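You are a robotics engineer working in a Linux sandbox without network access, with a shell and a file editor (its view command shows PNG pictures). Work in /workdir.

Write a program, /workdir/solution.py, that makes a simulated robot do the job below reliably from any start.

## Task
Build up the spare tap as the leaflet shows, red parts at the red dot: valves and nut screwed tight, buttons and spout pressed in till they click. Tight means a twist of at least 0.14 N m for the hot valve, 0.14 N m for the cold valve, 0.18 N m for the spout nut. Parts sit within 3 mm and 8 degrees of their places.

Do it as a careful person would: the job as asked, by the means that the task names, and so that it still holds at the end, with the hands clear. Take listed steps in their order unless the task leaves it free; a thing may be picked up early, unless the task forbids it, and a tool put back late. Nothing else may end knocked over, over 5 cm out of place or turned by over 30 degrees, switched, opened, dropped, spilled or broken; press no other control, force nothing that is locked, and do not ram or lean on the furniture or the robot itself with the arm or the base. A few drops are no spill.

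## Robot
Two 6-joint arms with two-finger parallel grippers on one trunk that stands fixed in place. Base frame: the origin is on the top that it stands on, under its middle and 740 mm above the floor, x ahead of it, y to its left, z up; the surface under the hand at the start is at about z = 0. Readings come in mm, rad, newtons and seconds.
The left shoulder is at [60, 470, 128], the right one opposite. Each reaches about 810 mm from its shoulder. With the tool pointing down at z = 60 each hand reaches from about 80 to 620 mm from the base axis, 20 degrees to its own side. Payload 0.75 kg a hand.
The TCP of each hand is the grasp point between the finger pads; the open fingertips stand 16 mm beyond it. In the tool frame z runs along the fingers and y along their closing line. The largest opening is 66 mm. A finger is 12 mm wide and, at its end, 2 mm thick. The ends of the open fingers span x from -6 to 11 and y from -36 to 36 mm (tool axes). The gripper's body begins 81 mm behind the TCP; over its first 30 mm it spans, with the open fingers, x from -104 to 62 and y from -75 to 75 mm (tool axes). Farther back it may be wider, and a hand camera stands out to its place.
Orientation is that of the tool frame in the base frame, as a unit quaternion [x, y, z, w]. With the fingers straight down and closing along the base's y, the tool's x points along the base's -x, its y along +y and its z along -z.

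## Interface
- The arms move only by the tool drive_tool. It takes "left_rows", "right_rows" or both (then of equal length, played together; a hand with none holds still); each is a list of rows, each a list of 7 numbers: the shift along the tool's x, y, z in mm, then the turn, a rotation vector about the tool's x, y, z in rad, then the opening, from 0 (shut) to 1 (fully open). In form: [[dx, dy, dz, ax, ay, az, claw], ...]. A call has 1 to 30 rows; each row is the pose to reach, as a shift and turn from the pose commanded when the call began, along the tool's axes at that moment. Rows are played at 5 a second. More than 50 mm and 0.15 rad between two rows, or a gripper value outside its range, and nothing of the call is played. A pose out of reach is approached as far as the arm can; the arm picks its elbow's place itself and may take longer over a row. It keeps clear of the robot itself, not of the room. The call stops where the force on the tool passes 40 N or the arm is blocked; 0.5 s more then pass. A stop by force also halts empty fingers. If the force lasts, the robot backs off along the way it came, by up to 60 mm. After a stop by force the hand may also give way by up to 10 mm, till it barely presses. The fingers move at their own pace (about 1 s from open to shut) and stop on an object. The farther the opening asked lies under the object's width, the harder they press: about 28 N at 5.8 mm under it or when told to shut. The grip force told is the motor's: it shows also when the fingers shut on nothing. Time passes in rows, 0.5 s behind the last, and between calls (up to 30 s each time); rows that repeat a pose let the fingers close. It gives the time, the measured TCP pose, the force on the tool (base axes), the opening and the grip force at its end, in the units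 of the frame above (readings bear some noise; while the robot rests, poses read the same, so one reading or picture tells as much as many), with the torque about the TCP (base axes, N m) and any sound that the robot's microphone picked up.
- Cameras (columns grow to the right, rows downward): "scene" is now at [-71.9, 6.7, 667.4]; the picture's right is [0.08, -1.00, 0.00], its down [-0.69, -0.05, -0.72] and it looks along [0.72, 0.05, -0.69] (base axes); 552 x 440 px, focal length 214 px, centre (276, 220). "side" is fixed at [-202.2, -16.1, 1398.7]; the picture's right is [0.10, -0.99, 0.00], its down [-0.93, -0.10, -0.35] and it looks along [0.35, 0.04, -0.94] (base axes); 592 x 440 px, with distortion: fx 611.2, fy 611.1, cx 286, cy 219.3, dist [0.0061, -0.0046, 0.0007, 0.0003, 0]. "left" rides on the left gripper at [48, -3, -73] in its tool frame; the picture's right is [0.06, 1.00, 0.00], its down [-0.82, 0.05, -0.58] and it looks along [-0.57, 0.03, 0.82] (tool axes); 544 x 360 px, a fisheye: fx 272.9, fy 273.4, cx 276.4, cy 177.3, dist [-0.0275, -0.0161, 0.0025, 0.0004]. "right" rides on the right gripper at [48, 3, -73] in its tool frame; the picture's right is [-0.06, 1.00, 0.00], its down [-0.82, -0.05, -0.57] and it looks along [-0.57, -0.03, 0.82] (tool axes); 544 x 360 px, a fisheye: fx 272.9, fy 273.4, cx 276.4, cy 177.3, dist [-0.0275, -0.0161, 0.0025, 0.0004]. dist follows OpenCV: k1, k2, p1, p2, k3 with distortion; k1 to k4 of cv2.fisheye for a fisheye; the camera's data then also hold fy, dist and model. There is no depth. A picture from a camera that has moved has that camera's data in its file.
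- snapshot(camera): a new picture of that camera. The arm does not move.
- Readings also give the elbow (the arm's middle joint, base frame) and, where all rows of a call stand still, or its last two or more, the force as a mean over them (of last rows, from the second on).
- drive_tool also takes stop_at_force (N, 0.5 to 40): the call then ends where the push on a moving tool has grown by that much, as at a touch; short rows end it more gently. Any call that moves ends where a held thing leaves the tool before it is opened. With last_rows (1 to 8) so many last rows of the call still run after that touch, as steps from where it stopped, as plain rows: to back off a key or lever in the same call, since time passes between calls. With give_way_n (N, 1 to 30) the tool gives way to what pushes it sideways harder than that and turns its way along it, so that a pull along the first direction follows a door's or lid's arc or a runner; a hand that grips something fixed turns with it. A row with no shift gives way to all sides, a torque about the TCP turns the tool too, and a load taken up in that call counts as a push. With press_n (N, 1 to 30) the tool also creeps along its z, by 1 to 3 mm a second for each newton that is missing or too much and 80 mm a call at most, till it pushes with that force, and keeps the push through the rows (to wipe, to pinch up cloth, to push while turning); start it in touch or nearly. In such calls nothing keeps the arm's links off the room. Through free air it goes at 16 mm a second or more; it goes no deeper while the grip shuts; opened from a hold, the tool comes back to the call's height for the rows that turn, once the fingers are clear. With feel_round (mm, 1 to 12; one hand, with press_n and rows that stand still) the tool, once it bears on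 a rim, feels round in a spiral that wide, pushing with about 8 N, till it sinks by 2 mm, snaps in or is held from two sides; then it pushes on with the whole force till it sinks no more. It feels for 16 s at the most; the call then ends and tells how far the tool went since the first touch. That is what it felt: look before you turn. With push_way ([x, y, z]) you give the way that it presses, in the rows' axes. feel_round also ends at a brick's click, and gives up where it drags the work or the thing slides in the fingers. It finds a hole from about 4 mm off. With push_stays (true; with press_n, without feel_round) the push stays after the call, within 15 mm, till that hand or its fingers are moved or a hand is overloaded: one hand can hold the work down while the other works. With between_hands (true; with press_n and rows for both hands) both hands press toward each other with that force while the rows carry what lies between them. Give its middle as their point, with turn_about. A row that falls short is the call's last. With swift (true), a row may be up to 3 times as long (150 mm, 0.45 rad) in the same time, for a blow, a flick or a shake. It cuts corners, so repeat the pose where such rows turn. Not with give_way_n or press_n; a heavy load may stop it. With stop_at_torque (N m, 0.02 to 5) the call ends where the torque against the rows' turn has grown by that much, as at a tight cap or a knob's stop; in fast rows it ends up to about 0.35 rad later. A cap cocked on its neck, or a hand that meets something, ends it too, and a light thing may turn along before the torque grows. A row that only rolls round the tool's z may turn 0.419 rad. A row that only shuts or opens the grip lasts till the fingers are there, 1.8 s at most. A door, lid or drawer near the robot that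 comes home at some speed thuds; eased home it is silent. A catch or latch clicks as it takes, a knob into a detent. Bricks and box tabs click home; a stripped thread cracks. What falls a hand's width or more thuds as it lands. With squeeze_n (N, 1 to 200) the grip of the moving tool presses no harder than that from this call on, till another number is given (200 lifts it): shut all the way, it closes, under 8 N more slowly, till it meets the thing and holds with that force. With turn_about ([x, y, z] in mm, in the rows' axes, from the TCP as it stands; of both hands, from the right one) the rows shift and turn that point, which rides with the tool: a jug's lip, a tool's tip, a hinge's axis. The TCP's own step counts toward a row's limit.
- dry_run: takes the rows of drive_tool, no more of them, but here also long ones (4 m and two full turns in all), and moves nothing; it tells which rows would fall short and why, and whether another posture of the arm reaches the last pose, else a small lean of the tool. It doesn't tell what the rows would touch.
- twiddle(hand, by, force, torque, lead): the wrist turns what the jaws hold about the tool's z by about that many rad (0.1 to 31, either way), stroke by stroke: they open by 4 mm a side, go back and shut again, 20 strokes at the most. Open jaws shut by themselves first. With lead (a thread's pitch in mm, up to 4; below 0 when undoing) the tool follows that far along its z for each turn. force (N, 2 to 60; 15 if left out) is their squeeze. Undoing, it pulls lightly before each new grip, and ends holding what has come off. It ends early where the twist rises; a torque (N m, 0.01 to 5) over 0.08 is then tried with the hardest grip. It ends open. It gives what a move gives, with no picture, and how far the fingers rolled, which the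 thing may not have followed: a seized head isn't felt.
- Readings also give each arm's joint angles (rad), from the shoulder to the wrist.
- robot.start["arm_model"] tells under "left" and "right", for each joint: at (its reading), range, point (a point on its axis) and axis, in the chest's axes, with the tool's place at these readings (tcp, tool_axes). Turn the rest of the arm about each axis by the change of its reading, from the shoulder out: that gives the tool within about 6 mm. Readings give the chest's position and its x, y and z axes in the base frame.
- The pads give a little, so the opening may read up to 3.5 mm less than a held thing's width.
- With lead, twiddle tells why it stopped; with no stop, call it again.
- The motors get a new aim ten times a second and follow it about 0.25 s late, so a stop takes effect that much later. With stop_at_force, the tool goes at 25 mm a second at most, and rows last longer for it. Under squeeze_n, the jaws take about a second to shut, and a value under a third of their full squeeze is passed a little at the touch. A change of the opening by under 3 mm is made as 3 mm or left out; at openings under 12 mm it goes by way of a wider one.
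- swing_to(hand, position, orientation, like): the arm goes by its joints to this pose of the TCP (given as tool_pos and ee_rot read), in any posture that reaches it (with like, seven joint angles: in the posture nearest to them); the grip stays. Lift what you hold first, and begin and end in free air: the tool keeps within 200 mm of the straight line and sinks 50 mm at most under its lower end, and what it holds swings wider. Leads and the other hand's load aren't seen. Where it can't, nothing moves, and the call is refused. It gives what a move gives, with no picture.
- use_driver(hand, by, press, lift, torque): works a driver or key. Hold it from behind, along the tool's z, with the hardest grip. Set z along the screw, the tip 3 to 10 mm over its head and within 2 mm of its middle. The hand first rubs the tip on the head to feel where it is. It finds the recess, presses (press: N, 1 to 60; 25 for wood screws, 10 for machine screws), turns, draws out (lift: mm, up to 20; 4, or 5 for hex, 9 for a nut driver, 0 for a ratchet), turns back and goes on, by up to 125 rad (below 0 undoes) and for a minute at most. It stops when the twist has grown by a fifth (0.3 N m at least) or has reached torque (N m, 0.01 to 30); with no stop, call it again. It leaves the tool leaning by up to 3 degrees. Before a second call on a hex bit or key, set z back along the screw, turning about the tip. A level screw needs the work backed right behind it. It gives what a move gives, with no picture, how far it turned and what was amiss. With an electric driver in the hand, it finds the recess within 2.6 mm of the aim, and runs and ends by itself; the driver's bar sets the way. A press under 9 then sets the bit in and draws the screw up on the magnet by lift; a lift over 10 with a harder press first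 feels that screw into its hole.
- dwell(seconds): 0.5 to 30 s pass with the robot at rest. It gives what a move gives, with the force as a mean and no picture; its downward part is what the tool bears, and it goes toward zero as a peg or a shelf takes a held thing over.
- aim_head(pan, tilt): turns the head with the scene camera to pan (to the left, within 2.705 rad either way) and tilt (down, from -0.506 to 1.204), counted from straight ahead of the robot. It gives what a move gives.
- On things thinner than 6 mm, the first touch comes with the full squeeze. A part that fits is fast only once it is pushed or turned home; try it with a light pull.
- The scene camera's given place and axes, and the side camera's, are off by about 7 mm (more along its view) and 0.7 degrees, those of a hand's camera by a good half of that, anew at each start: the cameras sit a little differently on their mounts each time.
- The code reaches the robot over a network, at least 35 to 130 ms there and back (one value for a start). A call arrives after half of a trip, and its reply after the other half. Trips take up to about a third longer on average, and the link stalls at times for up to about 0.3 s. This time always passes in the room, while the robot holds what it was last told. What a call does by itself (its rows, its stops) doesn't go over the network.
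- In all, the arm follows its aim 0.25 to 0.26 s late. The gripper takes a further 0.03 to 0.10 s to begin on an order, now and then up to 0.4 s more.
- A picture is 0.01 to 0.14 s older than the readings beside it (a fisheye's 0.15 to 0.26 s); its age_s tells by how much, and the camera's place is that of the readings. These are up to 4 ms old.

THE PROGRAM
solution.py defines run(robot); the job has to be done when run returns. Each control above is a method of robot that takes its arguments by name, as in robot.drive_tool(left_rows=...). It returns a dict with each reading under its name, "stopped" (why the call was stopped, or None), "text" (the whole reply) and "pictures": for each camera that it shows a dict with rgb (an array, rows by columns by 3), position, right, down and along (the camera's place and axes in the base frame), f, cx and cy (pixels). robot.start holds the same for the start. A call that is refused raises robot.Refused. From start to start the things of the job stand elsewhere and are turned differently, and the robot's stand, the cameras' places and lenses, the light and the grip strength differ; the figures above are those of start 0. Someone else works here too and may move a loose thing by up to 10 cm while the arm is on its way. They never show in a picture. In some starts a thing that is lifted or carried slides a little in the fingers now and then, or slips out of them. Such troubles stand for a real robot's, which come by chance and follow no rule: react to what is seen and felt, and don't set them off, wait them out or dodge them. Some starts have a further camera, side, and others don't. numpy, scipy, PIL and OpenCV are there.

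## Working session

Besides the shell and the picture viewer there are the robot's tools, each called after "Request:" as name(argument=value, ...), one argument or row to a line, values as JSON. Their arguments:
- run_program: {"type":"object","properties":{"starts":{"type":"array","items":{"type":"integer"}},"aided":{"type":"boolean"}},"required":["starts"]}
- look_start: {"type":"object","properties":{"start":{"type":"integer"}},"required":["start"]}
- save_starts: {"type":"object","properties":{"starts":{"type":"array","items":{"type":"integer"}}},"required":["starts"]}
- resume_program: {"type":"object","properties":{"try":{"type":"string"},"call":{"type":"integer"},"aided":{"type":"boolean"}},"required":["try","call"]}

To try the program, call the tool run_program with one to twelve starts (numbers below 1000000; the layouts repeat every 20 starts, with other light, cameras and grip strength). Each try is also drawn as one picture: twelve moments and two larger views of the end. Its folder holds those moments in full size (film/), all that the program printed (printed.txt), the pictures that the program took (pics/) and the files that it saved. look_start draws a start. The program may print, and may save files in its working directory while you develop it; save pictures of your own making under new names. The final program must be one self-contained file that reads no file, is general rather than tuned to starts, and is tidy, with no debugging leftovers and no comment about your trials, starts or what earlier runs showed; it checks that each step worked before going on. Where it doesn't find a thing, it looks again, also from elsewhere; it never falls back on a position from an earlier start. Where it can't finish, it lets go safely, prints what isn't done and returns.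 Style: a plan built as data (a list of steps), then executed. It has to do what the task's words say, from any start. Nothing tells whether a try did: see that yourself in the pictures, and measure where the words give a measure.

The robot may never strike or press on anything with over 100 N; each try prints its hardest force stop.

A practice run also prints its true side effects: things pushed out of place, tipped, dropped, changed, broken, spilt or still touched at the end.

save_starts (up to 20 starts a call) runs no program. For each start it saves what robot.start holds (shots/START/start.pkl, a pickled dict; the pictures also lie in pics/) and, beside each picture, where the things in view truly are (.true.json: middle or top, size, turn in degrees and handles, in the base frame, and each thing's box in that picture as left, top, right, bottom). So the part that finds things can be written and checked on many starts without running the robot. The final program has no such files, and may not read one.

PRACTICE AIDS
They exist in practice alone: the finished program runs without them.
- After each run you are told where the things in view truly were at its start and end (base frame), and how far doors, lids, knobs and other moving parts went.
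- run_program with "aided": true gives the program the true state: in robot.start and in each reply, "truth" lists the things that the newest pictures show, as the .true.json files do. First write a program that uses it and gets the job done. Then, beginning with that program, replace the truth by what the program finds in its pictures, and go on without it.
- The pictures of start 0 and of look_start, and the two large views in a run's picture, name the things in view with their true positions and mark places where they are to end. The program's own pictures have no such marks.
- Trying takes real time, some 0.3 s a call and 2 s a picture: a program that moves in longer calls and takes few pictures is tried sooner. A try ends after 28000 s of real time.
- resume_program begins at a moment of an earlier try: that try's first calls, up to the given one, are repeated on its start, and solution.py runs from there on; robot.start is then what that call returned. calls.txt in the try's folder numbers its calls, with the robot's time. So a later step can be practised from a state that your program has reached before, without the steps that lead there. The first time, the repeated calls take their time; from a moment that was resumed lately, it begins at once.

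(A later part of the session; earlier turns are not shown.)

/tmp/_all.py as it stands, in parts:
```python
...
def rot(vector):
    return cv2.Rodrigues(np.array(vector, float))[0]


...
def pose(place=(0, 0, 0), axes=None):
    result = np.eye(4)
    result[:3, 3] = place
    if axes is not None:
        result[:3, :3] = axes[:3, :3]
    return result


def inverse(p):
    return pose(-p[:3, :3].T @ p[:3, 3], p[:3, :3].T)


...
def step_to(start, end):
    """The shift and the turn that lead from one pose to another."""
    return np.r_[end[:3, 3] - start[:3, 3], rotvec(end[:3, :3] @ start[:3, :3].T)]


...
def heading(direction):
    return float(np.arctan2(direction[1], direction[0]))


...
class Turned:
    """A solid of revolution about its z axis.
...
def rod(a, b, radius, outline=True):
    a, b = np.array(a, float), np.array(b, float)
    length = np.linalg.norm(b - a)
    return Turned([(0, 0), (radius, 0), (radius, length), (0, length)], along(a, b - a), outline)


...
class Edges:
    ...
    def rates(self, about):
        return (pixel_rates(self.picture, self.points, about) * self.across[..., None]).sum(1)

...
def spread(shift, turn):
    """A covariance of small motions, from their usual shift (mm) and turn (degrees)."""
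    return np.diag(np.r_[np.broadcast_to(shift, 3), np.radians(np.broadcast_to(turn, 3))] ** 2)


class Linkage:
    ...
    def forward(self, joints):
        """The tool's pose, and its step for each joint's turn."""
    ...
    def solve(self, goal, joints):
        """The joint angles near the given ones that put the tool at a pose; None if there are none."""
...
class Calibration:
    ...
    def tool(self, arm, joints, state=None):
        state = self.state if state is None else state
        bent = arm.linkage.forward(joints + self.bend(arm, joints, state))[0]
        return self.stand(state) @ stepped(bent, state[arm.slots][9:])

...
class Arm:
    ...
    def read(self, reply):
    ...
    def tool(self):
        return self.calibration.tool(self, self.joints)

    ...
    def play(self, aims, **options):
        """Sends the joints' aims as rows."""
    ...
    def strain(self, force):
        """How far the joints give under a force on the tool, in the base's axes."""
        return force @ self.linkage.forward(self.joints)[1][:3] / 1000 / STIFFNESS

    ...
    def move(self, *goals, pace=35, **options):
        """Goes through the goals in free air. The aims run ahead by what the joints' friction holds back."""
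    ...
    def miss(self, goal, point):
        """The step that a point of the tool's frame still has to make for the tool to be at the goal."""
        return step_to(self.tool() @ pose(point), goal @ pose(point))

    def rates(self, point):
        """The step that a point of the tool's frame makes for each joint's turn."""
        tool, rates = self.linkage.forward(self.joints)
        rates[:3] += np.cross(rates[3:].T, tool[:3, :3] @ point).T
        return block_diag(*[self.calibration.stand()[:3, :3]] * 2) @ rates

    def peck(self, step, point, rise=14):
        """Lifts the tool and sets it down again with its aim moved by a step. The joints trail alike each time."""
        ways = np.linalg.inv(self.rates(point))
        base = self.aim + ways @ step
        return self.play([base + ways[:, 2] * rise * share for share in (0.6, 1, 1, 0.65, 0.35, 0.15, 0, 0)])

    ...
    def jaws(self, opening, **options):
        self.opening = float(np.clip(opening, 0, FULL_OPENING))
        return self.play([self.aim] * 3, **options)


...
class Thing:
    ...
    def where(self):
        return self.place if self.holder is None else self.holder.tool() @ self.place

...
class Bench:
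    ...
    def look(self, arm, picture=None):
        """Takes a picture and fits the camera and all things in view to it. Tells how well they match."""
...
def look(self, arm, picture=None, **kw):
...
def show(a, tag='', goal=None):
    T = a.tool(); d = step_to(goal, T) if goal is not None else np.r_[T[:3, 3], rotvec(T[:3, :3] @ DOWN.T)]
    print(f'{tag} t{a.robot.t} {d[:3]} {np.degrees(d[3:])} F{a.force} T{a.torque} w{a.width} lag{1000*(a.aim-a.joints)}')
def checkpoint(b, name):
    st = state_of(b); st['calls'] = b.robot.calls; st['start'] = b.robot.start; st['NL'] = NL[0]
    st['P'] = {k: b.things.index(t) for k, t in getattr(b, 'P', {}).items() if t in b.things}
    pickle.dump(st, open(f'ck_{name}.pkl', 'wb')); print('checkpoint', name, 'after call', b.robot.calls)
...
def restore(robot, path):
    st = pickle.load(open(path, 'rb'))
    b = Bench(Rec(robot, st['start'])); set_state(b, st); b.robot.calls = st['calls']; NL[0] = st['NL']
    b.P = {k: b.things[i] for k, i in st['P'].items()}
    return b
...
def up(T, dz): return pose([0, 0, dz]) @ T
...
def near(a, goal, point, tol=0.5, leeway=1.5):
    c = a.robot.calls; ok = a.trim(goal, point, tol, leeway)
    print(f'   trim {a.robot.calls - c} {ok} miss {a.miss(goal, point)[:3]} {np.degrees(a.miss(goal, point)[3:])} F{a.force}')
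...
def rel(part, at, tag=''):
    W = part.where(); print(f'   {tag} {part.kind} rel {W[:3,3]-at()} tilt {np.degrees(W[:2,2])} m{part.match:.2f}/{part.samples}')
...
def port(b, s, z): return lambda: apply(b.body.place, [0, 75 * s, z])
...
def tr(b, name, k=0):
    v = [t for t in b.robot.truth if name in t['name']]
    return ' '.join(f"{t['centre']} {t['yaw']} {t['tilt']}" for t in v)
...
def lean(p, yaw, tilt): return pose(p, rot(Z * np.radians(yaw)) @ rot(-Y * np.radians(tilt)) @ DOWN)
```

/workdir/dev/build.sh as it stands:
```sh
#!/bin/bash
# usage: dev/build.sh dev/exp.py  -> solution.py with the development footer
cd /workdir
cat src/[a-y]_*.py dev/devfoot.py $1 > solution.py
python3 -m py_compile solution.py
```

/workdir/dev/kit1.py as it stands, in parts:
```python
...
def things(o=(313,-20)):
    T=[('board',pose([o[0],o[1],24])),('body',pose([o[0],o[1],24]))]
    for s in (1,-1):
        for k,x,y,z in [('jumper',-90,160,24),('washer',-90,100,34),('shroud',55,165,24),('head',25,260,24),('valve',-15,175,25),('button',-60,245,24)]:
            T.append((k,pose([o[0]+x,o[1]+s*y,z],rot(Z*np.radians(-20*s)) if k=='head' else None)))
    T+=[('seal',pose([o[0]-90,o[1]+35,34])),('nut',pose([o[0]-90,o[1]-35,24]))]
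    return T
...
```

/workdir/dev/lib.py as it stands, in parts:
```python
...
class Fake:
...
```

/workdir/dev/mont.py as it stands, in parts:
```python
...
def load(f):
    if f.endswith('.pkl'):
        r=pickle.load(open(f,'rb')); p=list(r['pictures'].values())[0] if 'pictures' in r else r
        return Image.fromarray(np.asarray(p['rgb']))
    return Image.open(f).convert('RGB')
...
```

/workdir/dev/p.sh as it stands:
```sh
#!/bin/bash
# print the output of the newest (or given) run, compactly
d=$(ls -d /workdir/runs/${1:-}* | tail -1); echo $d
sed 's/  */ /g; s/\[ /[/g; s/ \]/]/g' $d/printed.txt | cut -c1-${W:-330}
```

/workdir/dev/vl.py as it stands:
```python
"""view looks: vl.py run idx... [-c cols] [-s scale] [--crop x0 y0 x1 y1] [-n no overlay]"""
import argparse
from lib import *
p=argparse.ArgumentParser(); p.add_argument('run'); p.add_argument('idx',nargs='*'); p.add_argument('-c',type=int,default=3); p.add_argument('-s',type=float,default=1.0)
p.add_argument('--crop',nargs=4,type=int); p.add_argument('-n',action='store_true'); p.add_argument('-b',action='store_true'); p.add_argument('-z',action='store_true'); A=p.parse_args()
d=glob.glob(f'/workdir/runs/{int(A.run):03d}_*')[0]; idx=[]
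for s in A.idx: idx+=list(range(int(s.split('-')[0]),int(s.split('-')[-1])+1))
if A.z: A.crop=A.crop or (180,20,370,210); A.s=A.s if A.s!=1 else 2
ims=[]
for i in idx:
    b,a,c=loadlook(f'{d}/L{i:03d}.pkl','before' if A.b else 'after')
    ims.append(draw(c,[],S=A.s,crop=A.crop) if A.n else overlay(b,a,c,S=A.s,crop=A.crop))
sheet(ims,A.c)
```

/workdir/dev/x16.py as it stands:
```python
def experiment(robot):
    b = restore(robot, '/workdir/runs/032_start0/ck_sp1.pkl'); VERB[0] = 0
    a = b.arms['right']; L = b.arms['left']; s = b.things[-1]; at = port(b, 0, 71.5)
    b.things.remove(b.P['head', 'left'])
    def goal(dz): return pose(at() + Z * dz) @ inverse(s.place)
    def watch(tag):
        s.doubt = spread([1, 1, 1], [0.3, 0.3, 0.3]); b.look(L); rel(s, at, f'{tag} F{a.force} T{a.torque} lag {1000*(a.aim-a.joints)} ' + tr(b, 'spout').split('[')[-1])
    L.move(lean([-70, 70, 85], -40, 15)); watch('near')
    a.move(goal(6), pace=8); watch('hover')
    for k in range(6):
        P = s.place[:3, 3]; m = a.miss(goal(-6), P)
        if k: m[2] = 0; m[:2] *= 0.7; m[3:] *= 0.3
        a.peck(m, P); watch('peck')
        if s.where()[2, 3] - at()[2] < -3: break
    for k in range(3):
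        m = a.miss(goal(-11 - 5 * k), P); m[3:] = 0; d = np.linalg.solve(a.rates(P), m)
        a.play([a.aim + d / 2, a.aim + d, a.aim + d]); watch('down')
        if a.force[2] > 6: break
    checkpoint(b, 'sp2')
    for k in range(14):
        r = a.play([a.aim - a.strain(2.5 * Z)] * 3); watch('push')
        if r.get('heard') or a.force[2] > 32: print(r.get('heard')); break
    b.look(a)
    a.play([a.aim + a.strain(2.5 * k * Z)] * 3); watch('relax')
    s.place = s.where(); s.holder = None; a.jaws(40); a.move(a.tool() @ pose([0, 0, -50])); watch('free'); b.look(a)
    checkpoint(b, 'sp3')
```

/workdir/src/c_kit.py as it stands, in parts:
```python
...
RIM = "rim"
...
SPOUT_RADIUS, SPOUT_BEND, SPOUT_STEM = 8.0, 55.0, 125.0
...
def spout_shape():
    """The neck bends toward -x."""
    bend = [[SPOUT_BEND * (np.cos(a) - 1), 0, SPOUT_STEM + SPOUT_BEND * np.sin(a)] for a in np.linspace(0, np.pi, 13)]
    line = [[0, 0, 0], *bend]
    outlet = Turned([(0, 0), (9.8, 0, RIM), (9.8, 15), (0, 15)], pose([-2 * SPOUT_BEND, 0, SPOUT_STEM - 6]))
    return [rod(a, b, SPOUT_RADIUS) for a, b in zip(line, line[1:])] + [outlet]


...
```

```bash
cd /workdir; W=230 dev/p.sh | head -12; cd dev; python3 vl.py 33 $(ls ../runs/033_start0 | grep ^L | sed 's/L0*//; s/.pkl//' | sed -n '1p;2p;3p;6p;$p' | tr '\n' ' ') $(ls ../runs/033_start0 | grep ^L | sed 's/L0*//; s/.pkl//' | tail -2 | head -1) -c 3 
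```

```text
/workdir/runs/033_start0
 near F[0.3 -0.5 0.2] T[0.01 0.01 0.02] lag [3.63 -15.45 17.6 9.03 -9.78 -7.76] 266.0, -16.0, 208.0] -91.0 1 spout rel [2.81 1.04 19.86] tilt [-1.05 0.05] m0.24/44
 hover F[0.9 0.8 0.1] T[-0.04 -0.06 0.07] lag [-2.07 -3.47 11.42 3.49 -7.37 -2.05] 264.0, -16.0, 198.0] -91.0 1 spout rel [0.19 1.18 9.47] tilt [-0.22 -0.1] m0.31/53
 peck F[0.7 -0.9 2.] T[-0.18 -0.01 0.01] lag [1.75 -0.38 12.37 0.03 -4.55 1.27] 265.0, -18.0, 185.0] -92.0 1 spout rel [1.52 0.27 -3.47] tilt [-1.28 -0.71] m0.38/62
 down F[1.9 0.2 4.5] T[0.01 0.09 0.07] lag [6.08 -0.24 14.15 -5.25 0.93 -5.39] 266.0, -18.0, 180.0] -92.0 0 spout rel [1.66 0.21 -9.37] tilt [-1.55 -1.36] m0.33/63
 down F[1.4 -2. 5.4] T[-0.2 0.11 0.12] lag [13.38 -0.37 13.56 -3.13 -2.3 3.05] 267.0, -21.0, 173.0] -91.0 1 spout rel [4.08 -1.95 -16.66] tilt [-1.72 -0.98] m0.34/60
 down F[1.9 -1.3 8.] T[-0.13 0.09 0.11] lag [22.95 0.08 17.91 -5.84 -0.37 1.41] 268.0, -21.0, 172.0] -91.0 1 spout rel [4. -0.85 -18.7] tilt [-2.4 -1.4] m0.33/62
checkpoint sp2 after call 535
 push F[4.1 0.6 8.5] T[-0.04 -0.01 0.05] lag [22.75 4.87 20.05 -10.67 5.14 0.53] 268.0, -21.0, 171.0] -91.0 2 spout rel [3.56 -0.66 -19.79] tilt [-2.42 -1.3] m0.33/63
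 push F[4.1 1.3 10.8] T[0. 0.05 -0.02] lag [21.01 10.92 20.58 -9.64 12.6 -4.46] 267.0, -22.0, 169.0] -91.0 2 spout rel [2.79 -1.03 -21.12] tilt [-1.88 -0.55] m0.34/62
 push F[5.3 1.5 12.4] T[-0.01 -0.04 -0.05] lag [21.49 14.76 23. -17.53 18.38 3.42] 267.0, -22.0, 168.0] -91.0 2 spout rel [2.33 -0.74 -22.32] tilt [-1.8 -0.19] m0.29/63
 push F[5.6 3. 9.3] T[0.21 -0.24 0.01] lag [19.35 12.28 23.66 -8.58 13.86 9.93] 266.0, -23.0, 162.0] -92.0 3 spout rel [1.32 -4.3 -29.44] tilt [-1.33 1.37] m0.25/62
```

View /workdir/v/a.png

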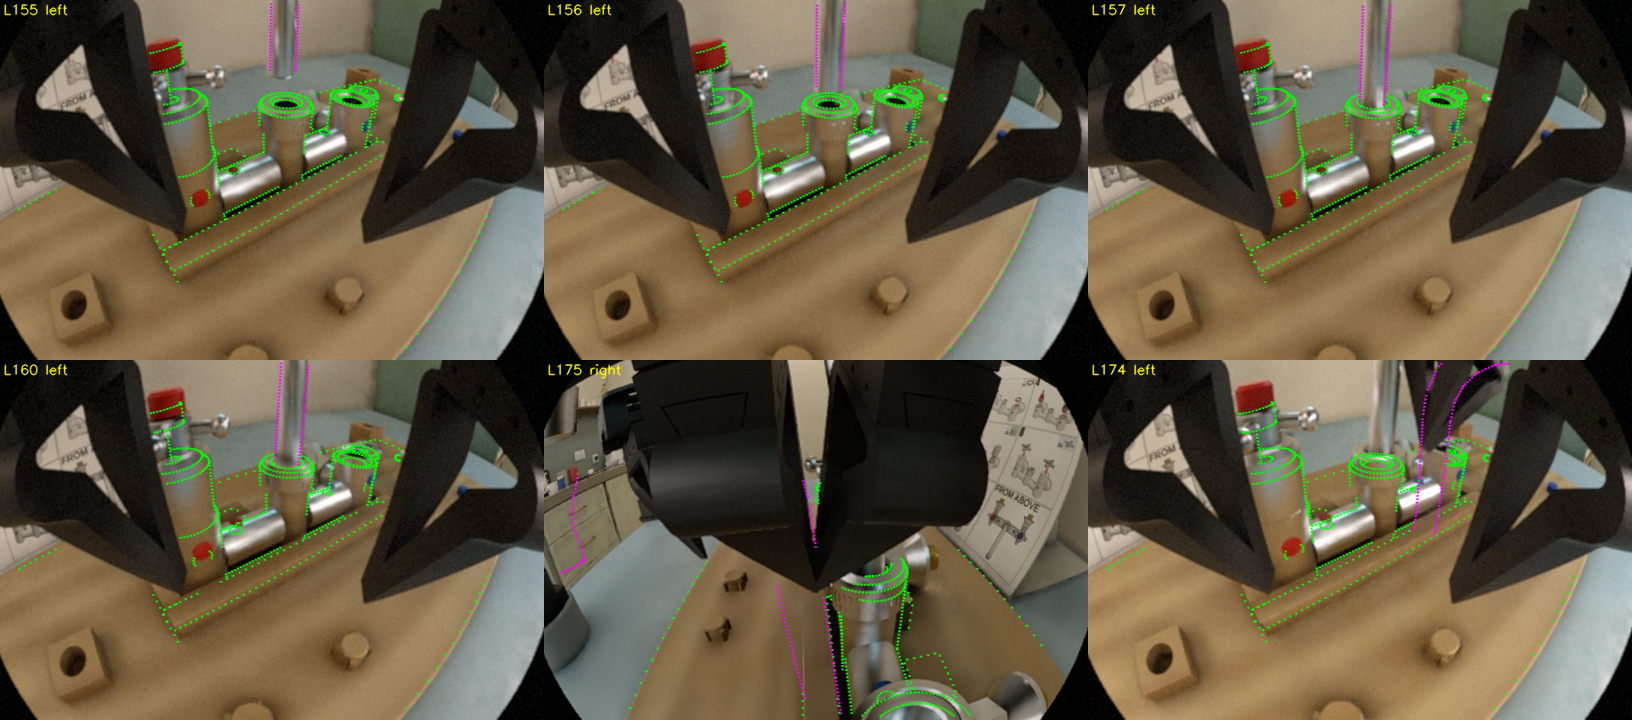

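```bash
cd /workdir; W=230 dev/p.sh | sed -n 13,17p; grep -c heard runs/033_start0/printed.txt; cd dev; cat > t.py <<'EOF'
from lib import *
for f in sorted(glob.glob('/workdir/runs/033_start0/L*.pkl')):
    r=pickle.load(open(f,'rb')); t0=r['before']['arms'][r['side']]['tool']; t1=r['after']['arms'][r['side']]['tool']
    sp=[t for t in r['truth'] if 'spout' in t['name'] and 'neck' in t['name']]; bd=[t for t in r['truth'] if 'body' in t['name']]
    print(f[-8:-4], round(r['match'],2), step_to(t0,t1)[:3], 'R',r['after']['arms']['right']['tool'][:3,3], r['after']['arms']['right']['width'], 'body',r['after']['things'][1][2][:3,3], [(t['foot_top_z'],t['tilt']) for t in sp], [(t['centre'],t['tilt']) for t in bd])
EOF
python3 t.py | sed 's/  */ /g'
```

```text
 push F[5.2 4.5 12.4] T[0.49 -0.29 0.01] lag [19.09 18.93 24.66 -15. 22.08 12.14] 265.0, -23.0, 162.0] -92.0 3 spout rel [1.92 -3.18 -29.65] tilt [-2.17 1.08] m0.28/61
 push F[5.8 5.9 13.9] T[0.36 -0.21 0.01] lag [20. 22.79 30.81 -21.85 22.95 14.45] 265.0, -23.0, 162.0] -92.0 3 spout rel [2.14 -2.04 -29.79] tilt [-2.92 0.95] m0.30/61
 push F[7.4 7.6 13.5] T[0.17 -0.54 -0.08] lag [18.52 20.54 33.02 -19.86 24.35 23.93] 264.0, -21.0, 157.0] -94.0 3 spout rel [1.25 -3.52 -35.12] tilt [-3.37 1.75] m0.28/61
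 push F[7.6 8.4 15.6] T[0.17 -0.44 -0.01] lag [18.91 24.23 38.66 -25.13 26.2 26.82] 264.0, -21.0, 156.0] -94.0 3 spout rel [1.19 -2.43 -35.53] tilt [-4.06 1.81] m0.30/61
 push F[8.6 9.6 17.9] T[0.25 -0.45 -0.02] lag [15.85 30.01 41.43 -23.55 33.35 22.7] 264.0, -21.0, 155.0] -94.0 3 spout rel [1.16 -1.55 -36.07] tilt [-4.91 1.89] m0.30/61
0
L155 0.38 [-0.24 0.46 -0.4 ] R [ 8.91 2.64 198.64] 16.0 body [ 9.85 -0.53 0.18] [([111.0, 304.0], 1)] [([350.0, -21.0, 56.0], 0)]
L156 0.38 [-0. -0.11 0.02] R [ 7.19 1.62 188.29] 16.0 body [ 9.87 -0.54 0.18] [([102.0, 294.0], 1)] [([350.0, -21.0, 56.0], 0)]
L157 0.39 [ 0. -0.04 0.01] R [ 8.68 -0.11 175.36] 16.0 body [ 9.88 -0.59 0.17] [([89.0, 281.0], 1)] [([350.0, -21.0, 56.0], 0)]
L158 0.22 [0.04 0.08 0.02] R [ 9.51 -0.31 169.49] 16.0 body [ 8.96 -0.79 0.15] [([85.0, 275.0], 0)] [([350.0, -21.0, 56.0], 0)]
L159 0.23 [0.01 0.09 0.04] R [ 10.47 -3. 162.15] 16.0 body [ 8.65 -0.86 0.14] [([78.0, 269.0], 1)] [([349.0, -21.0, 56.0], 0)]
L160 0.21 [ 0.05 0.06 -0.02] R [ 11.22 -2.39 160.2 ] 16.0 body [ 8.39 -1.42 0.16] [([75.0, 268.0], 1)] [([349.0, -21.0, 56.0], 0)]
L161 0.21 [ 0.04 0.07 -0.03] R [ 10.92 -2.7 159.11] 16.0 body [ 8.48 -1.97 0.17] [([75.0, 267.0], 2)] [([349.0, -21.0, 56.0], 0)]
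L162 0.22 [-0.01 0.04 0.02] R [ 10.45 -3.33 157.75] 16.0 body [ 8.98 -2.2 0.15] [([73.0, 266.0], 2)] [([349.0, -21.0, 56.0], 0)]
L163 0.21 [-0.04 0.01 0.02] R [ 10.32 -3.44 156.55] 16.0 body [ 9.37 -2.28 0.15] [([72.0, 264.0], 2)] [([349.0, -21.0, 56.0], 0)]
L164 0.2 [-0.02 0.01 0. ] R [ 8.67 -5.35 149.42] 16.0 body [ 9.58 -2.39 0.16] [([66.0, 258.0], 3)] [([349.0, -21.0, 56.0], 0)]
L165 0.2 [ 0. 0. -0.01] R [ 8.45 -5.53 149.22] 16.0 body [ 9.8 -2.53 0.18] [([66.0, 258.0], 3)] [([349.0, -21.0, 56.0], 0)]
L166 0.21 [-0.01 0.01 0. ] R [ 8.35 -5.56 149.1 ] 16.0 body [10.04 -2.71 0.2 ] [([66.0, 258.0], 3)] [([349.0, -21.0, 56.0], 0)]
L167 0.22 [-0.01 0.01 0.02] R [ 7.61 -6.28 143.75] 16.0 body [10.56 -3.21 0.18] [([60.0, 253.0], 3)] [([349.0, -21.0, 56.0], 0)]
L168 0.23 [-0.01 0. 0.01] R [ 7.52 -6.3 143.34] 16.0 body [11.01 -3.61 0.19] [([59.0, 253.0], 3)] [([349.0, -21.0, 56.0], 0)]
L169 0.24 [-0.01 0.01 0.02] R [ 6.85 -6.21 142.78] 16.0 body [11.37 -3.89 0.19] [([59.0, 252.0], 3)] [([349.0, -21.0, 56.0], 0)]
L170 0.23 [0. 0. 0.02] R [ 6.11 -6.05 142.4 ] 16.0 body [11.69 -4.14 0.2 ] [([57.0, 252.0], 3)] [([349.0, -21.0, 56.0], 1)]
L171 0.24 [-0. 0.01 0.01] R [ 5.43 -7.03 139.79] 16.0 body [11.91 -4.45 0.22] [([56.0, 252.0], 4)] [([349.0, -21.0, 56.0], 1)]
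L172 0.2 [0.01 0.02 0. ] R [ 6.6 -10.47 132.76] 16.0 body [11.67 -4.88 0.24] [([57.0, 251.0], 3)] [([348.0, -21.0, 57.0], 1)]
L173 0.21 [ 0. 0. -0.] R [ 6.52 -10.59 132.57] 16.0 body [11.41 -5.25 0.27] [([57.0, 251.0], 3)] [([348.0, -21.0, 57.0], 1)]
L174 0.23 [ 0.03 -0.01 -0.01] R [-13.33 -21.68 89.74] 0.0 body [11.3 -5.29 0.29] [([54.0, 250.0], 2)] [([349.0, -21.0, 56.0], 0)]
L175 0.38 [-0.57 0.41 -0.75] R [-13.9 -21.27 89. ] 0.0 body [10.45 -5.2 0.46] [([54.0, 250.0], 2)] [([349.0, -21.0, 56.0], 0)]
```

```bash
cd /workdir && sed -i "s/    L.move(lean(\[-70, 70, 85\], -40, 15)); watch('near')/    L.move(lean([-130, 130, 80], -45, 10)); watch('near')/; s/for k in range(3):/for k in range(7):/; s/a.force\[2\] > 6/a.force[2] > 7/; s/ T{a.torque} lag {1000\*(a.aim-a.joints)} / /; s/if r.get('heard') or/if r.get('heard') or r['stopped'] or/" dev/x16.py && dev/build.sh dev/x16.py
```

```text
(no output)
```

Request:
resume_program(
  try="runs/032_start0",
  call=523,
  aided=true,
)

```text
start 0: the program crashed; ended at 624 s after 48 calls; force stops 0; side effects: mx spout is still touched; picture: runs/034_start0/film.png
truly, at the start (base frame, mm): valve jumper middle [223.0, 140.0, 42.0], turned -90.0 degrees; fibre washer middle [223.0, 80.0, 35.0], turned -90.0 degrees; valve shroud middle [368.0, 145.0, 41.0], turned -90.0 degrees; cross head middle [338.0, 240.0, 33.0], turned -110.0 degrees; valve jumper middle [223.0, -180.0, 42.0], turned -90.0 degrees; fibre washer middle [223.0, -120.0, 35.0], turned -90.0 degrees; valve shroud middle [368.0, -185.0, 41.0], turned -90.0 degrees; cross head middle [338.0, -280.0, 33.0], turned -70.0 degrees; spout seal middle [223.0, 15.0, 36.0], turned -90.0 degrees; hot valve middle [298.0, 155.0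, 60.0], turned -90.0 degrees; index button middle [253.0, 225.0, 30.0], turned -90.0 degrees; cold valve middle [298.0, -195.0, 60.0], turned -90.0 degrees; index button middle [253.0, -265.0, 30.0], turned -90.0 degrees; spout nut middle [223.0, -55.0, 33.0], turned -90.0 degrees; swan neck spout middle [425.0, -205.0, 117.0], turned 180.0 degrees; mixer body middle [350.0, -20.0, 56.0], turned -90.0 degrees
truly, at the end (base frame, mm): valve shroud middle [323.0, 55.0, 99.0], turned -92.0 degrees; cross head middle [323.0, 55.0, 125.0], turned -123.0 degrees; valve jumper middle [223.0, -180.0, 42.0], turned -90.0 degrees; fibre washer middle [223.0, -120.0, 35.0], turned -90.0 degrees; valve shroud middle [368.0, -185.0, 41.0], turned -90.0 degrees; cross head middle [338.0, -280.0, 33.0], turned -70.0 degrees; index button middle [323.0, 54.0, 141.0], turned -63.0 degrees; cold valve middle [298.0, -195.0, 60.0], turned -90.0 degrees; index button middle [253.0, -265.0, 30.0], turned -90.0 degrees; spout nut middle [323.0, -21.0, 85.0], turned -38.0 degrees; swan neck spout middle [264.0, -25.0, 175.0], turned -101.0 degrees; mixer body middle [349.0, -21.0, 56.0], turned -90.0 degrees; mixer board middle [313.0, -20.0, 30.0], turned -90.0 degrees; mixer leaflet middle [576.0, 242.0, 133.0], turned -90.0 degrees
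 -13.0, 187.0] -92.0 1 spout rel [ 0.86  4.03 -0.91] tilt [-2.03 -2.21] m0.28/30
   push F[ 0.8  0.6 19.5] 262.0, -14.0, 187.0] -92.0 2 spout rel [ 0.29  3.59 -1.31] tilt [-1.56 -1.8 ] m0.35/30
   push F[ 1.7  0.6 21.8] 262.0, -14.0, 187.0] -92.0 2 spout rel [ 0.76  1.99 -1.79] tilt [-1.55 -1.56] m0.29/30
   push F[ 1.8  0.3 19.9] 262.0, -16.0, 187.0] -93.0 3 spout rel [ 1.47 -1.15 -4.25] tilt [-1.08 -0.83] m0.41/32
   push F[ 0.7 -0.6 20.5] 263.0, -13.0, 188.0] -99.0 4 spout rel [ 2.6  -3.28 -7.73] tilt [-0.76 -0.24] m0.31/30
   push F[ 1.8  0.6 20.7] 264.0, -13.0, 188.0] -102.0 5 spout rel [  3.54  -7.25 -12.65] tilt [-0.46  0.64] m0.34/30
   push F[ 1.5 -3.4 21.5] 266.0, -18.0, 189.0] -102.0 8 spout rel [  5.11 -11.23 -19.45] tilt [0.65 1.8 ] m0.24/26
   push F[ 1.1 -3.3 21.3] 266.0, -21.0, 188.0] -103.0 10 spout rel [  5.89 -14.28 -23.39] tilt [0.97 2.69] m0.26/27
   push F[ 4.6  2.  16.4] 267.0, -24.0, 177.0] -102.0 10 spout rel [  6.93 -19.41 -37.11] tilt [1.06 4.12] m0.20/29
   push F[ 3.5  2.8 17.5] 266.0, -24.0, 176.0] -102.0 10 spout rel [  7.38 -19.5  -37.3 ] tilt [0.63 4.2 ] m0.25/29
   push F[ 5.5  5.6 18.9] 266.0, -25.0, 176.0] -102.0 10 spout rel [  7.56 -19.79 -37.82] tilt [0.18 4.41] m0.18/29
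   push F[ 5.2  3.4 20.6] 264.0, -25.0, 175.0] -101.0 10 spout rel [  7.15 -20.89 -40.67] tilt [0.51 4.82] m0.18/29
   push F[ 6.6  4.4 21.2] 264.0, -25.0, 175.0] -101.0 10 spout rel [  5.6  -22.81 -44.33] tilt [0.56 5.15] m0.23/31
Traceback (most recent call last):
  File "solution.py", line 936, in run
    try: experiment(robot)
         ~~~~~~~~~~^^^^^^^
  File "solution.py", line 1055, in experiment
    a.play([a.aim + a.strain(2.5 * k * Z)] * 3); watch('relax')
    ~~~~~~^^^^^^^^^^^^^^^^^^^^^^^^^^^^^^^^^^^^^
  File "solution.py", line 676, in play
    reply = self.read(self.robot.drive_tool(**{f"{self.side}_rows": rows}, **options))
                      ~~~~~~~~~~~~~~~~~~~~~^^^^^^^^^^^^^^^^^^^^^^^^^^^^^^^^^^^^^^^^^^
  File "solution.py", line 876, in call
    r = f(**kw); s.calls += 1
Refused: row 1 steps farther than a row can; nothing moved
```

```bash
cd /workdir; W=230 dev/p.sh | head -12
```

```text
/workdir/runs/034_start0
 near F[0.3 -0.5 0.2] 266.0, -16.0, 208.0] -91.0 1 spout rel [3.05 1.1 19.95] tilt [-0.84 0.3] m0.32/16
 hover F[1.7 0.8 0.] 264.0, -17.0, 195.0] -91.0 1 spout rel [0.26 0.36 6.68] tilt [-0.42 -0.08] m0.41/25
 peck F[0.7 -0.1 0.7] 263.0, -16.0, 188.0] -92.0 2 spout rel [-0.47 1.14 -0.66] tilt [-0.08 -0.79] m0.40/30
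 peck F[1.1 1.3 6.1] 265.0, -16.0, 188.0] -92.0 1 spout rel [0.6 0.15 -0.85] tilt [-0.12 -0.72] m0.32/30
 peck F[0.1 0.9 0.3] 265.0, -18.0, 187.0] -92.0 2 spout rel [1.49 -1.75 -1.31] tilt [-0.34 -0.23] m0.32/30
 peck F[-0.1 0.4 -0.2] 264.0, -17.0, 189.0] -92.0 1 spout rel [1.06 -1.24 -0.06] tilt [-0.21 -0.28] m0.34/29
 peck F[0.7 1.4 0.5] 265.0, -16.0, 189.0] -92.0 2 spout rel [1.74 -0.6 0.12] tilt [-0.31 -0.45] m0.38/28
 peck F[0.9 0.1 -0.1] 264.0, -15.0, 189.0] -92.0 1 spout rel [1.22 0.3 0.22] tilt [-0.33 -0.2] m0.39/28
 down F[1.3 1.1 10.7] 264.0, -12.0, 188.0] -92.0 1 spout rel [1.19 4.75 -0.86] tilt [-1.23 -1.96] m0.30/30
checkpoint sp2 after call 541
 push F[0.5 0.6 12.4] 263.0, -13.0, 188.0] -92.0 1 spout rel [0.71 4.04 -0.8] tilt [-1.78 -2.17] m0.27/30
```

```bash
cd /workdir && python3 - <<'EOF'
s=open('src/c_kit.py').read()
s=s.replace("    line = [[0, 0, 0], *bend]\n","    line = [[0, 0, 10], *bend]\n")
s=s.replace("    return [rod(a, b, SPOUT_RADIUS) for a, b in zip(line, line[1:])] + [outlet]","    foot = Turned([(0, 0), (SPOUT_RADIUS, 0, RIM), (SPOUT_RADIUS, 10), (0, 10)])\n    return [foot, outlet] + [rod(a, b, SPOUT_RADIUS) for a, b in zip(line, line[1:])]")
open('src/c_kit.py','w').write(s)
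EOF
cat > dev/x17.py <<'EOF'
def experiment(robot):
    b = restore(robot, '/workdir/runs/031_start0/ck_sp0.pkl'); VERB[0] = 1
    b.things.remove(b.P['head', 'left'])
    a = b.arms['right']; s = b.things[-1]; at = port(b, 0, 71.5)
    s.place = pose([112.4,-245.8,1], rot([-0.051,-0.01,0]) @ rot(Z * (-np.pi/2 + 0.045))); s.doubt = spread([1, 1, 0.1], [0.5, 0.5, 2])
    G = lean([0, 0, 100], 180, 20) @ pose([-2, 0, -5]); a.opening = 40
    a.move(lean([20, -280, 130], 30, 25), lean([80, -320, 115], 80, 20), s.place @ pose([45, 0, 0]) @ G); b.look(a); rel(s, at)
    a.move(s.place @ G, pace=10); near(a, s.place @ G, 3 * Z, 1.0); b.look(a)
    a.jaws(0, squeeze_n=200); show(a, 'shut', s.place @ G)
    s.place = inverse(a.tool()) @ s.place; s.holder = a; s.doubt = spread([2, 2, 0.5], [1.5, 1.5, 2]); b.look(a)
    a.move(up(a.tool(), 50), pace=10); s.doubt = spread([2, 2, 0.5], [1.5, 1.5, 2]); b.look(a); print(step_to(inverse(G), s.place), tr(b, 'neck')); show(a, 'lifted')
    def goal(dz): return pose(at() + Z * dz, rot(-Z * np.pi / 2)) @ inverse(s.place)
    g = goal(22); T = a.tool(); VERB[0] = 0
    def watch(tag):
        b.look(a); rel(s, at, f'{tag} F{a.force} ' + tr(b, 'neck'))
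    a.move(up(T, g[2, 3] - T[2, 3]), pose([52, -45, 0]) @ g, g); watch('over')
    a.move(goal(8), pace=8); watch('hover'); checkpoint(b, 'sp1')
    for k in range(8):
        P = s.place[:3, 3]; m = a.miss(goal(-5), P)
        if k: m[2] = 0 if a.force[2] > 3 else m[2] / 2; m[:2] *= 0.7; m[3:] *= 0.3
        a.peck(m, P); watch('peck')
        if s.where()[2, 3] - at()[2] < -3.5: break
    else: return
    for k in range(7):
        m = a.miss(goal(-11 - 5 * k), P); m[3:] *= 0.5; m[:2] *= 0.5; d = np.linalg.solve(a.rates(P), m)
        a.play([a.aim + d / 2, a.aim + d, a.aim + d]); watch('down')
        if a.force[2] > 7: break
    checkpoint(b, 'sp2')
    for f in np.arange(8, 30, 2):
        m = a.miss(goal(0), P); m[2] = 0
        r = a.play([a.joints + 0.5 * np.linalg.solve(a.rates(P), m) + a.droop - a.strain(f * Z)] * 3); watch(f'push {f}')
        if r.get('heard') or r['stopped']: print(r.get('heard')); break
    a.play([a.joints + a.droop] * 3); watch('relax')
    checkpoint(b, 'sp3')
EOF
dev/build.sh dev/x17.py
```

```text
(no output)
```

Request:
resume_program(
  try="runs/031_start0",
  call=505,
  aided=true,
)

```text
start 0: the program ran to its end; ended at 606 s after 44 calls; force stops 0; side effects: mx spout is still touched; picture: runs/035_start0/film.png
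truly, at the start (base frame, mm): valve jumper middle [223.0, 140.0, 42.0], turned -90.0 degrees; fibre washer middle [223.0, 80.0, 35.0], turned -90.0 degrees; valve shroud middle [368.0, 145.0, 41.0], turned -90.0 degrees; cross head middle [338.0, 240.0, 33.0], turned -110.0 degrees; valve jumper middle [223.0, -180.0, 42.0], turned -90.0 degrees; fibre washer middle [223.0, -120.0, 35.0], turned -90.0 degrees; valve shroud middle [368.0, -185.0, 41.0], turned -90.0 degrees; cross head middle [338.0, -280.0, 33.0], turned -70.0 degrees; spout seal middle [223.0, 15.0, 36.0], turned -90.0 degrees; hot valve middle [298.0, 155.0, 60.0], turned -90.0 degrees; index button middle [253.0, 225.0, 30.0], turned -90.0 degrees; cold valve middle [298.0, -195.0, 60.0], turned -90.0 degrees; index button middle [253.0, -265.0, 30.0], turned -90.0 degrees; spout nut middle [223.0, -55.0, 33.0], turned -90.0 degrees; swan neck spout middle [425.0, -205.0, 117.0], turned 180.0 degrees; mixer body middle [350.0, -20.0, 56.0], turned -90.0 degrees
truly, at the end (base frame, mm): valve shroud middle [323.0, 55.0, 99.0], turned -92.0 degrees; cross head middle [323.0, 54.0, 125.0], turned -123.0 degrees; valve jumper middle [223.0, -180.0, 42.0], turned -90.0 degrees; fibre washer middle [223.0, -120.0, 35.0], turned -90.0 degrees; valve shroud middle [368.0, -185.0, 41.0], turned -90.0 degrees; cross head middle [338.0, -280.0, 33.0], turned -70.0 degrees; index button middle [323.0, 54.0, 141.0], turned -63.0 degrees; cold valve middle [298.0, -195.0, 60.0], turned -90.0 degrees; index button middle [253.0, -265.0, 30.0], turned -90.0 degrees; spout nut middle [323.0, -21.0, 84.0], turned -40.0 degrees; swan neck spout middle [324.0, 33.0, 154.0], turned 179.0 degrees; mixer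 body middle [349.0, -21.0, 56.0], turned -90.0 degrees; mixer board middle [313.0, -20.0, 30.0], turned -90.0 degrees; mixer leaflet middle [576.0, 242.0, 133.0], turned -90.0 degrees
5 match 0.53 corr [-0.17  0.42  0.02] [0.02 0.03 0.  ] tcp [ 110.54 -241.51  152.09] cpu 0.5 | spout in hand [35.3  -0.81 98.19] tilt [-18.42   0.59] m0.44/191
[-0.9  -0.81 -0.78  0.01 -0.02 -0.  ] [420.0, -206.0, 163.0] -177.0 3
lifted t576.5 [ 110.54 -241.51  152.09] [ 14.61 -12.27  92.11] F[ 0.6 -0.6 -2.5] T[ 0.   -0.02  0.  ] w16.0 lag[  1.91 -23.71  -9.56  -4.07   2.4   -1.63]
   over F[-1.2 -3.2 -1.4] [322.0, 37.0, 208.0] -180.0 2 spout rel [-0.36 -1.49 20.38] tilt [-0.37  0.63] m0.46/190
   hover F[2.5 2.4 0.6] [326.0, 37.0, 191.0] 180.0 2 spout rel [ 2.16 -1.74  4.03] tilt [-0.01  0.27] m0.49/190
checkpoint sp1 after call 519
   peck F[ 2.6  2.9 -0.7] [324.0, 38.0, 182.0] 180.0 2 spout rel [ 0.46 -0.83 -4.8 ] tilt [0.27 0.38] m0.49/182
   down F[2.4 2.8 0. ] [323.0, 38.0, 175.0] -180.0 2 spout rel [ -0.45   0.11 -12.3 ] tilt [0.36 0.35] m0.44/180
   down F[3.9 3.3 0. ] [324.0, 38.0, 167.0] -180.0 2 spout rel [  0.04   0.5  -19.94] tilt [0.4 0.3] m0.46/176
   down F[ 2.8  5.  -0.1] [323.0, 38.0, 166.0] -180.0 2 spout rel [ -0.25  -0.18 -21.03] tilt [0.38 0.39] m0.46/176
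   down F[ 3.7  3.6 -1. ] [323.0, 37.0, 162.0] -180.0 1 spout rel [ -0.14  -0.81 -25.31] tilt [0.09 0.09] m0.48/172
   down F[ 2.8  3.4 -0.9] [323.0, 37.0, 157.0] -180.0 1 spout rel [  0.46  -0.5  -30.4 ] tilt [-0.1  -0.01] m0.49/170
   down F[2.6 2.4 1.4] [323.0, 37.0, 155.0] -180.0 1 spout rel [  0.51  -0.27 -32.57] tilt [-0.13 -0.08] m0.48/171
   down F[1.2 1.5 6.3] [323.0, 38.0, 153.0] -180.0 2 spout rel [  0.4    1.51 -34.75] tilt [-0.23 -0.65] m0.48/168
checkpoint sp2 after call 535
   push 8 F[0.  1.4 9.3] [323.0, 37.0, 153.0] -180.0 1 spout rel [ -0.09  -0.36 -34.99] tilt [-0.28 -0.41] m0.49/169
   push 10 F[-1.8  0.   9.9] [322.0, 35.0, 154.0] 180.0 0 spout rel [ -0.23  -3.62 -35.19] tilt [-0.45 -0.01] m0.50/166
   push 12 F[ 0.3  1.2 10.5] [323.0, 33.0, 155.0] 180.0 1 spout rel [ -0.12  -5.76 -35.32] tilt [-0.57  0.21] m0.49/167
   push 14 F[ 0.1  1.4 13.9] [323.0, 32.0, 156.0] 179.0 2 spout rel [ -0.23  -8.09 -35.37] tilt [-0.44  0.11] m0.46/177
   push 16 F[-0.8  0.8 15.4] [324.0, 32.0, 156.0] 179.0 3 spout rel [  0.    -9.79 -35.42] tilt [-0.49  0.47] m0.45/181
   [546 drive_tool] heard: snap ['heard']
   push 18 F[ 1.   2.7 16.5] [324.0, 33.0, 154.0] 179.0 1 spout rel [ -0.29  -9.53 -36.84] tilt [-0.12  1.31] m0.47/176
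snap
   relax F[ 0.1 -0.3 -0.4] [324.0, 33.0, 154.0] 179.0 1 spout rel [ -0.25  -9.6  -36.58] tilt [-0.19  1.37] m0.47/178
checkpoint sp3 after call 549
```

```bash
cd /workdir; W=200 dev/p.sh | head -20; cd dev; python3 vl.py 35 $(ls ../runs/035_start0 | grep ^L | sed 's/L0*//; s/.pkl//' | sed -n '1p;3p;4p;6p;7p;$p' | tr '\n' ' ')  -c 3 
```

```text
/workdir/runs/035_start0
 look 146 right call 507 match 0.43 corr [-1.18 1.42 0.09] [0.13 0.04 0.03] tcp [108.66 -282.73 104.62] cpu 0.2
 spout rel [102.73 -246.37 -70.64] tilt [-0.47 2.62] m0.39/190
 trim 2 True miss [-0.3 -0.21 0.41] [0.1 -0.69 -0.27] F[-2.7 -0.4 -0.6]
 look 147 right call 511 match 0.45 corr [0.15 0.26 -0.45] [-0. 0.05 0.06] tcp [112.08 -240.99 105.4] cpu 0.2
shut t574.1 [0.67 1.19 -0.89] [-0.37 0.81 0.46] F[-1.8 -0.6 0.2] T[-0.03 -0.01 0.01] w16.0 lag[3.31 -6.97 -1. -6.84 -0.82 2.5]
 look 148 right call 513 match 0.53 corr [-0. 0.04 -0.04] [0.01 0. -0.] tcp [112.08 -240.95 105.36] cpu 0.4 | spout in hand [34.66 -0.8 98.36] tilt [-18.14 0.6] m0.44/190
 look 149 right call 515 match 0.53 corr [-0.17 0.42 0.02] [0.02 0.03 0.] tcp [110.54 -241.51 152.09] cpu 0.5 | spout in hand [35.3 -0.81 98.19] tilt [-18.42 0.59] m0.44/191
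[-0.9 -0.81 -0.78 0.01 -0.02 -0.] [420.0, -206.0, 163.0] -177.0 3
lifted t576.5 [110.54 -241.51 152.09] [14.61 -12.27 92.11] F[0.6 -0.6 -2.5] T[0. -0.02 0.] w16.0 lag[1.91 -23.71 -9.56 -4.07 2.4 -1.63]
 over F[-1.2 -3.2 -1.4] [322.0, 37.0, 208.0] -180.0 2 spout rel [-0.36 -1.49 20.38] tilt [-0.37 0.63] m0.46/190
 hover F[2.5 2.4 0.6] [326.0, 37.0, 191.0] 180.0 2 spout rel [2.16 -1.74 4.03] tilt [-0.01 0.27] m0.49/190
checkpoint sp1 after call 519
 peck F[2.6 2.9 -0.7] [324.0, 38.0, 182.0] 180.0 2 spout rel [0.46 -0.83 -4.8] tilt [0.27 0.38] m0.49/182
 down F[2.4 2.8 0.] [323.0, 38.0, 175.0] -180.0 2 spout rel [-0.45 0.11 -12.3] tilt [0.36 0.35] m0.44/180
 down F[3.9 3.3 0.] [324.0, 38.0, 167.0] -180.0 2 spout rel [0.04 0.5 -19.94] tilt [0.4 0.3] m0.46/176
 down F[2.8 5. -0.1] [323.0, 38.0, 166.0] -180.0 2 spout rel [-0.25 -0.18 -21.03] tilt [0.38 0.39] m0.46/176
 down F[3.7 3.6 -1.] [323.0, 37.0, 162.0] -180.0 1 spout rel [-0.14 -0.81 -25.31] tilt [0.09 0.09] m0.48/172
 down F[2.8 3.4 -0.9] [323.0, 37.0, 157.0] -180.0 1 spout rel [0.46 -0.5 -30.4] tilt [-0.1 -0.01] m0.49/170
 down F[2.6 2.4 1.4] [323.0, 37.0, 155.0] -180.0 1 spout rel [0.51 -0.27 -32.57] tilt [-0.13 -0.08] m0.48/171
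```

View /workdir/v/a.png

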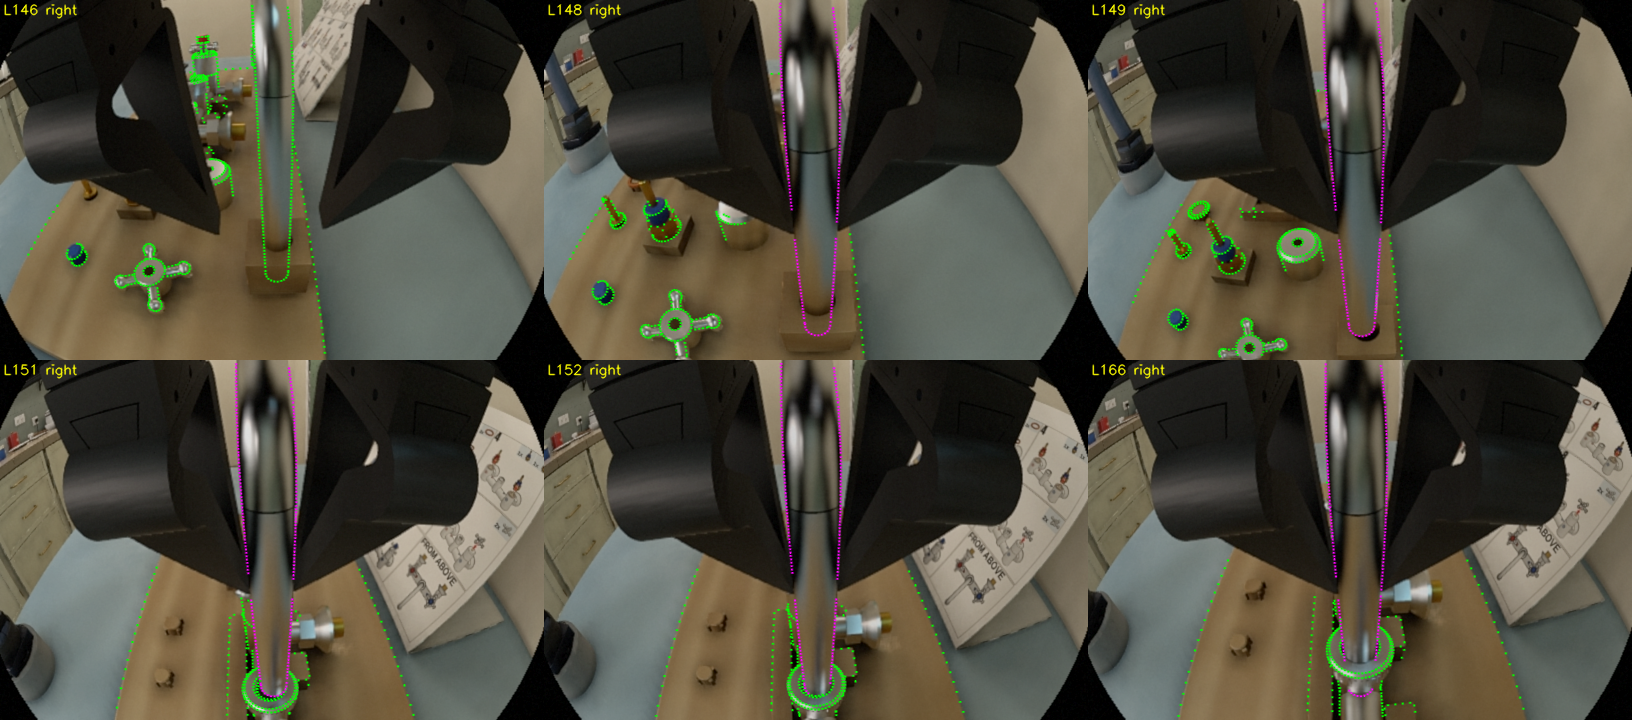

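```bash
cd /workdir && cat > dev/x18.py <<'EOF'
def experiment(robot):
    b = restore(robot, '/workdir/runs/035_start0/ck_sp3.pkl'); VERB[0] = 0
    a = b.arms['right']; s = b.things[-1]; at = port(b, 0, 34.8)
    s.holder = None; s.place = pose(at(), rot(-Z * np.pi / 2)); s.doubt = spread([0.3, 0.3, 1], [1, 1, 2])
    def watch(tag):
        b.look(a); rel(s, at, f'{tag} F{a.force} T{a.torque} yaw {np.degrees(heading(-s.where()[:3,0])):.1f} ' + tr(b, 'neck'))
    def G(h, t, H, back): return pose(at(), rot(Z * np.radians(h))) @ pose([-back, 0, 0]) @ lean([0, 0, H], 0, t) @ pose([-2, 0, -4])
    a.jaws(40); a.move(G(90, 20, 100, 45)); watch('back')
    a.move(G(60, 30, 105, 50), G(30, 40, 105, 50), G(0, 40, 105, 50)); watch('side')
    a.move(G(0, 40, 105, 0), pace=10); near(a, G(0, 40, 105, 0), 4 * Z, 1.0); watch('at')
    a.jaws(0, squeeze_n=200); s.place = inverse(a.tool()) @ s.place; s.holder = a
    for h in (15, 45, 90):
        a.move(*[G(x, 40, 105, 0) for x in np.arange(h - 45 if h > 45 else 15, h + 1, 15)]); watch(f'swivel {h}')
    s.place = s.where(); s.holder = None
    a.jaws(40); a.move(G(90, 40, 105, 50)); s.doubt = spread([0.3, 0.3, 1], [1, 1, 4]); watch('free')
    a.move(lean([-60, -150, 170], 80, 30)); watch('far')
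    checkpoint(b, 'sp4')
EOF
dev/build.sh dev/x18.py
cat > dev/stiff.py <<'EOF'
from lib import *
b=Bench(Fake()); rows=[]
for run in (26,28,29,30,35):
    for f in sorted(glob.glob(f'/workdir/runs/{run:03d}_*/L*.pkl')):
        pass
    log=pickle.load(open(glob.glob(f'/workdir/runs/{run:03d}_*/log.pkl')[0],'rb'))
    prev={}
    for name,kw,r in log:
        if name!='drive_tool': 
            if name!='snapshot': prev={}
            continue
        side='left' if 'left_rows' in kw else 'right'; a=b.arms[side]; a.read(r); J=a.linkage.forward(a.joints)[1]
        tau=a.force@J[:3]/1000+a.torque@J[3:]
        if side in prev and not r['stopped'] and 'press_n' not in kw:
            q0,t0=prev[side]; row=np.array(kw[side+'_rows'][-1])
            if np.linalg.norm(row[:3])<8 and np.linalg.norm(row[3:6])<0.05:
                T0=a.linkage.forward(q0)[0]; q1=a.linkage.solve(T0@pose(row[:3],rot(row[3:6])),q0)
                rows.append(np.r_[(q1-q0)-(a.joints-q0),tau-t0])
        prev[side]=(a.joints.copy(),tau)
R=np.array(rows); print(len(R))
for j in range(6):
    x,y=R[:,j],R[:,6+j]; big=abs(x)>0.004
    print(j,big.sum(),'K',round(-(x[big]@y[big])/(x[big]@x[big]),1),'inv',round(-(y[big]@y[big])/(x[big]@y[big]),1),'corr',round(np.corrcoef(x[big],y[big])[0,1],2))
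EOF
cd dev && OMP_NUM_THREADS=1 python3 stiff.py
```

```text
364
0 17 K 68.5 inv 154.3 corr -0.59
1 30 K -4.9 inv -3609.8 corr 0.03
2 91 K 21.8 inv 665.0 corr -0.17
3 15 K 9.3 inv 102.4 corr -0.36
4 105 K 26.5 inv 106.1 corr -0.5
5 60 K 7.5 inv 9.5 corr -0.89
```

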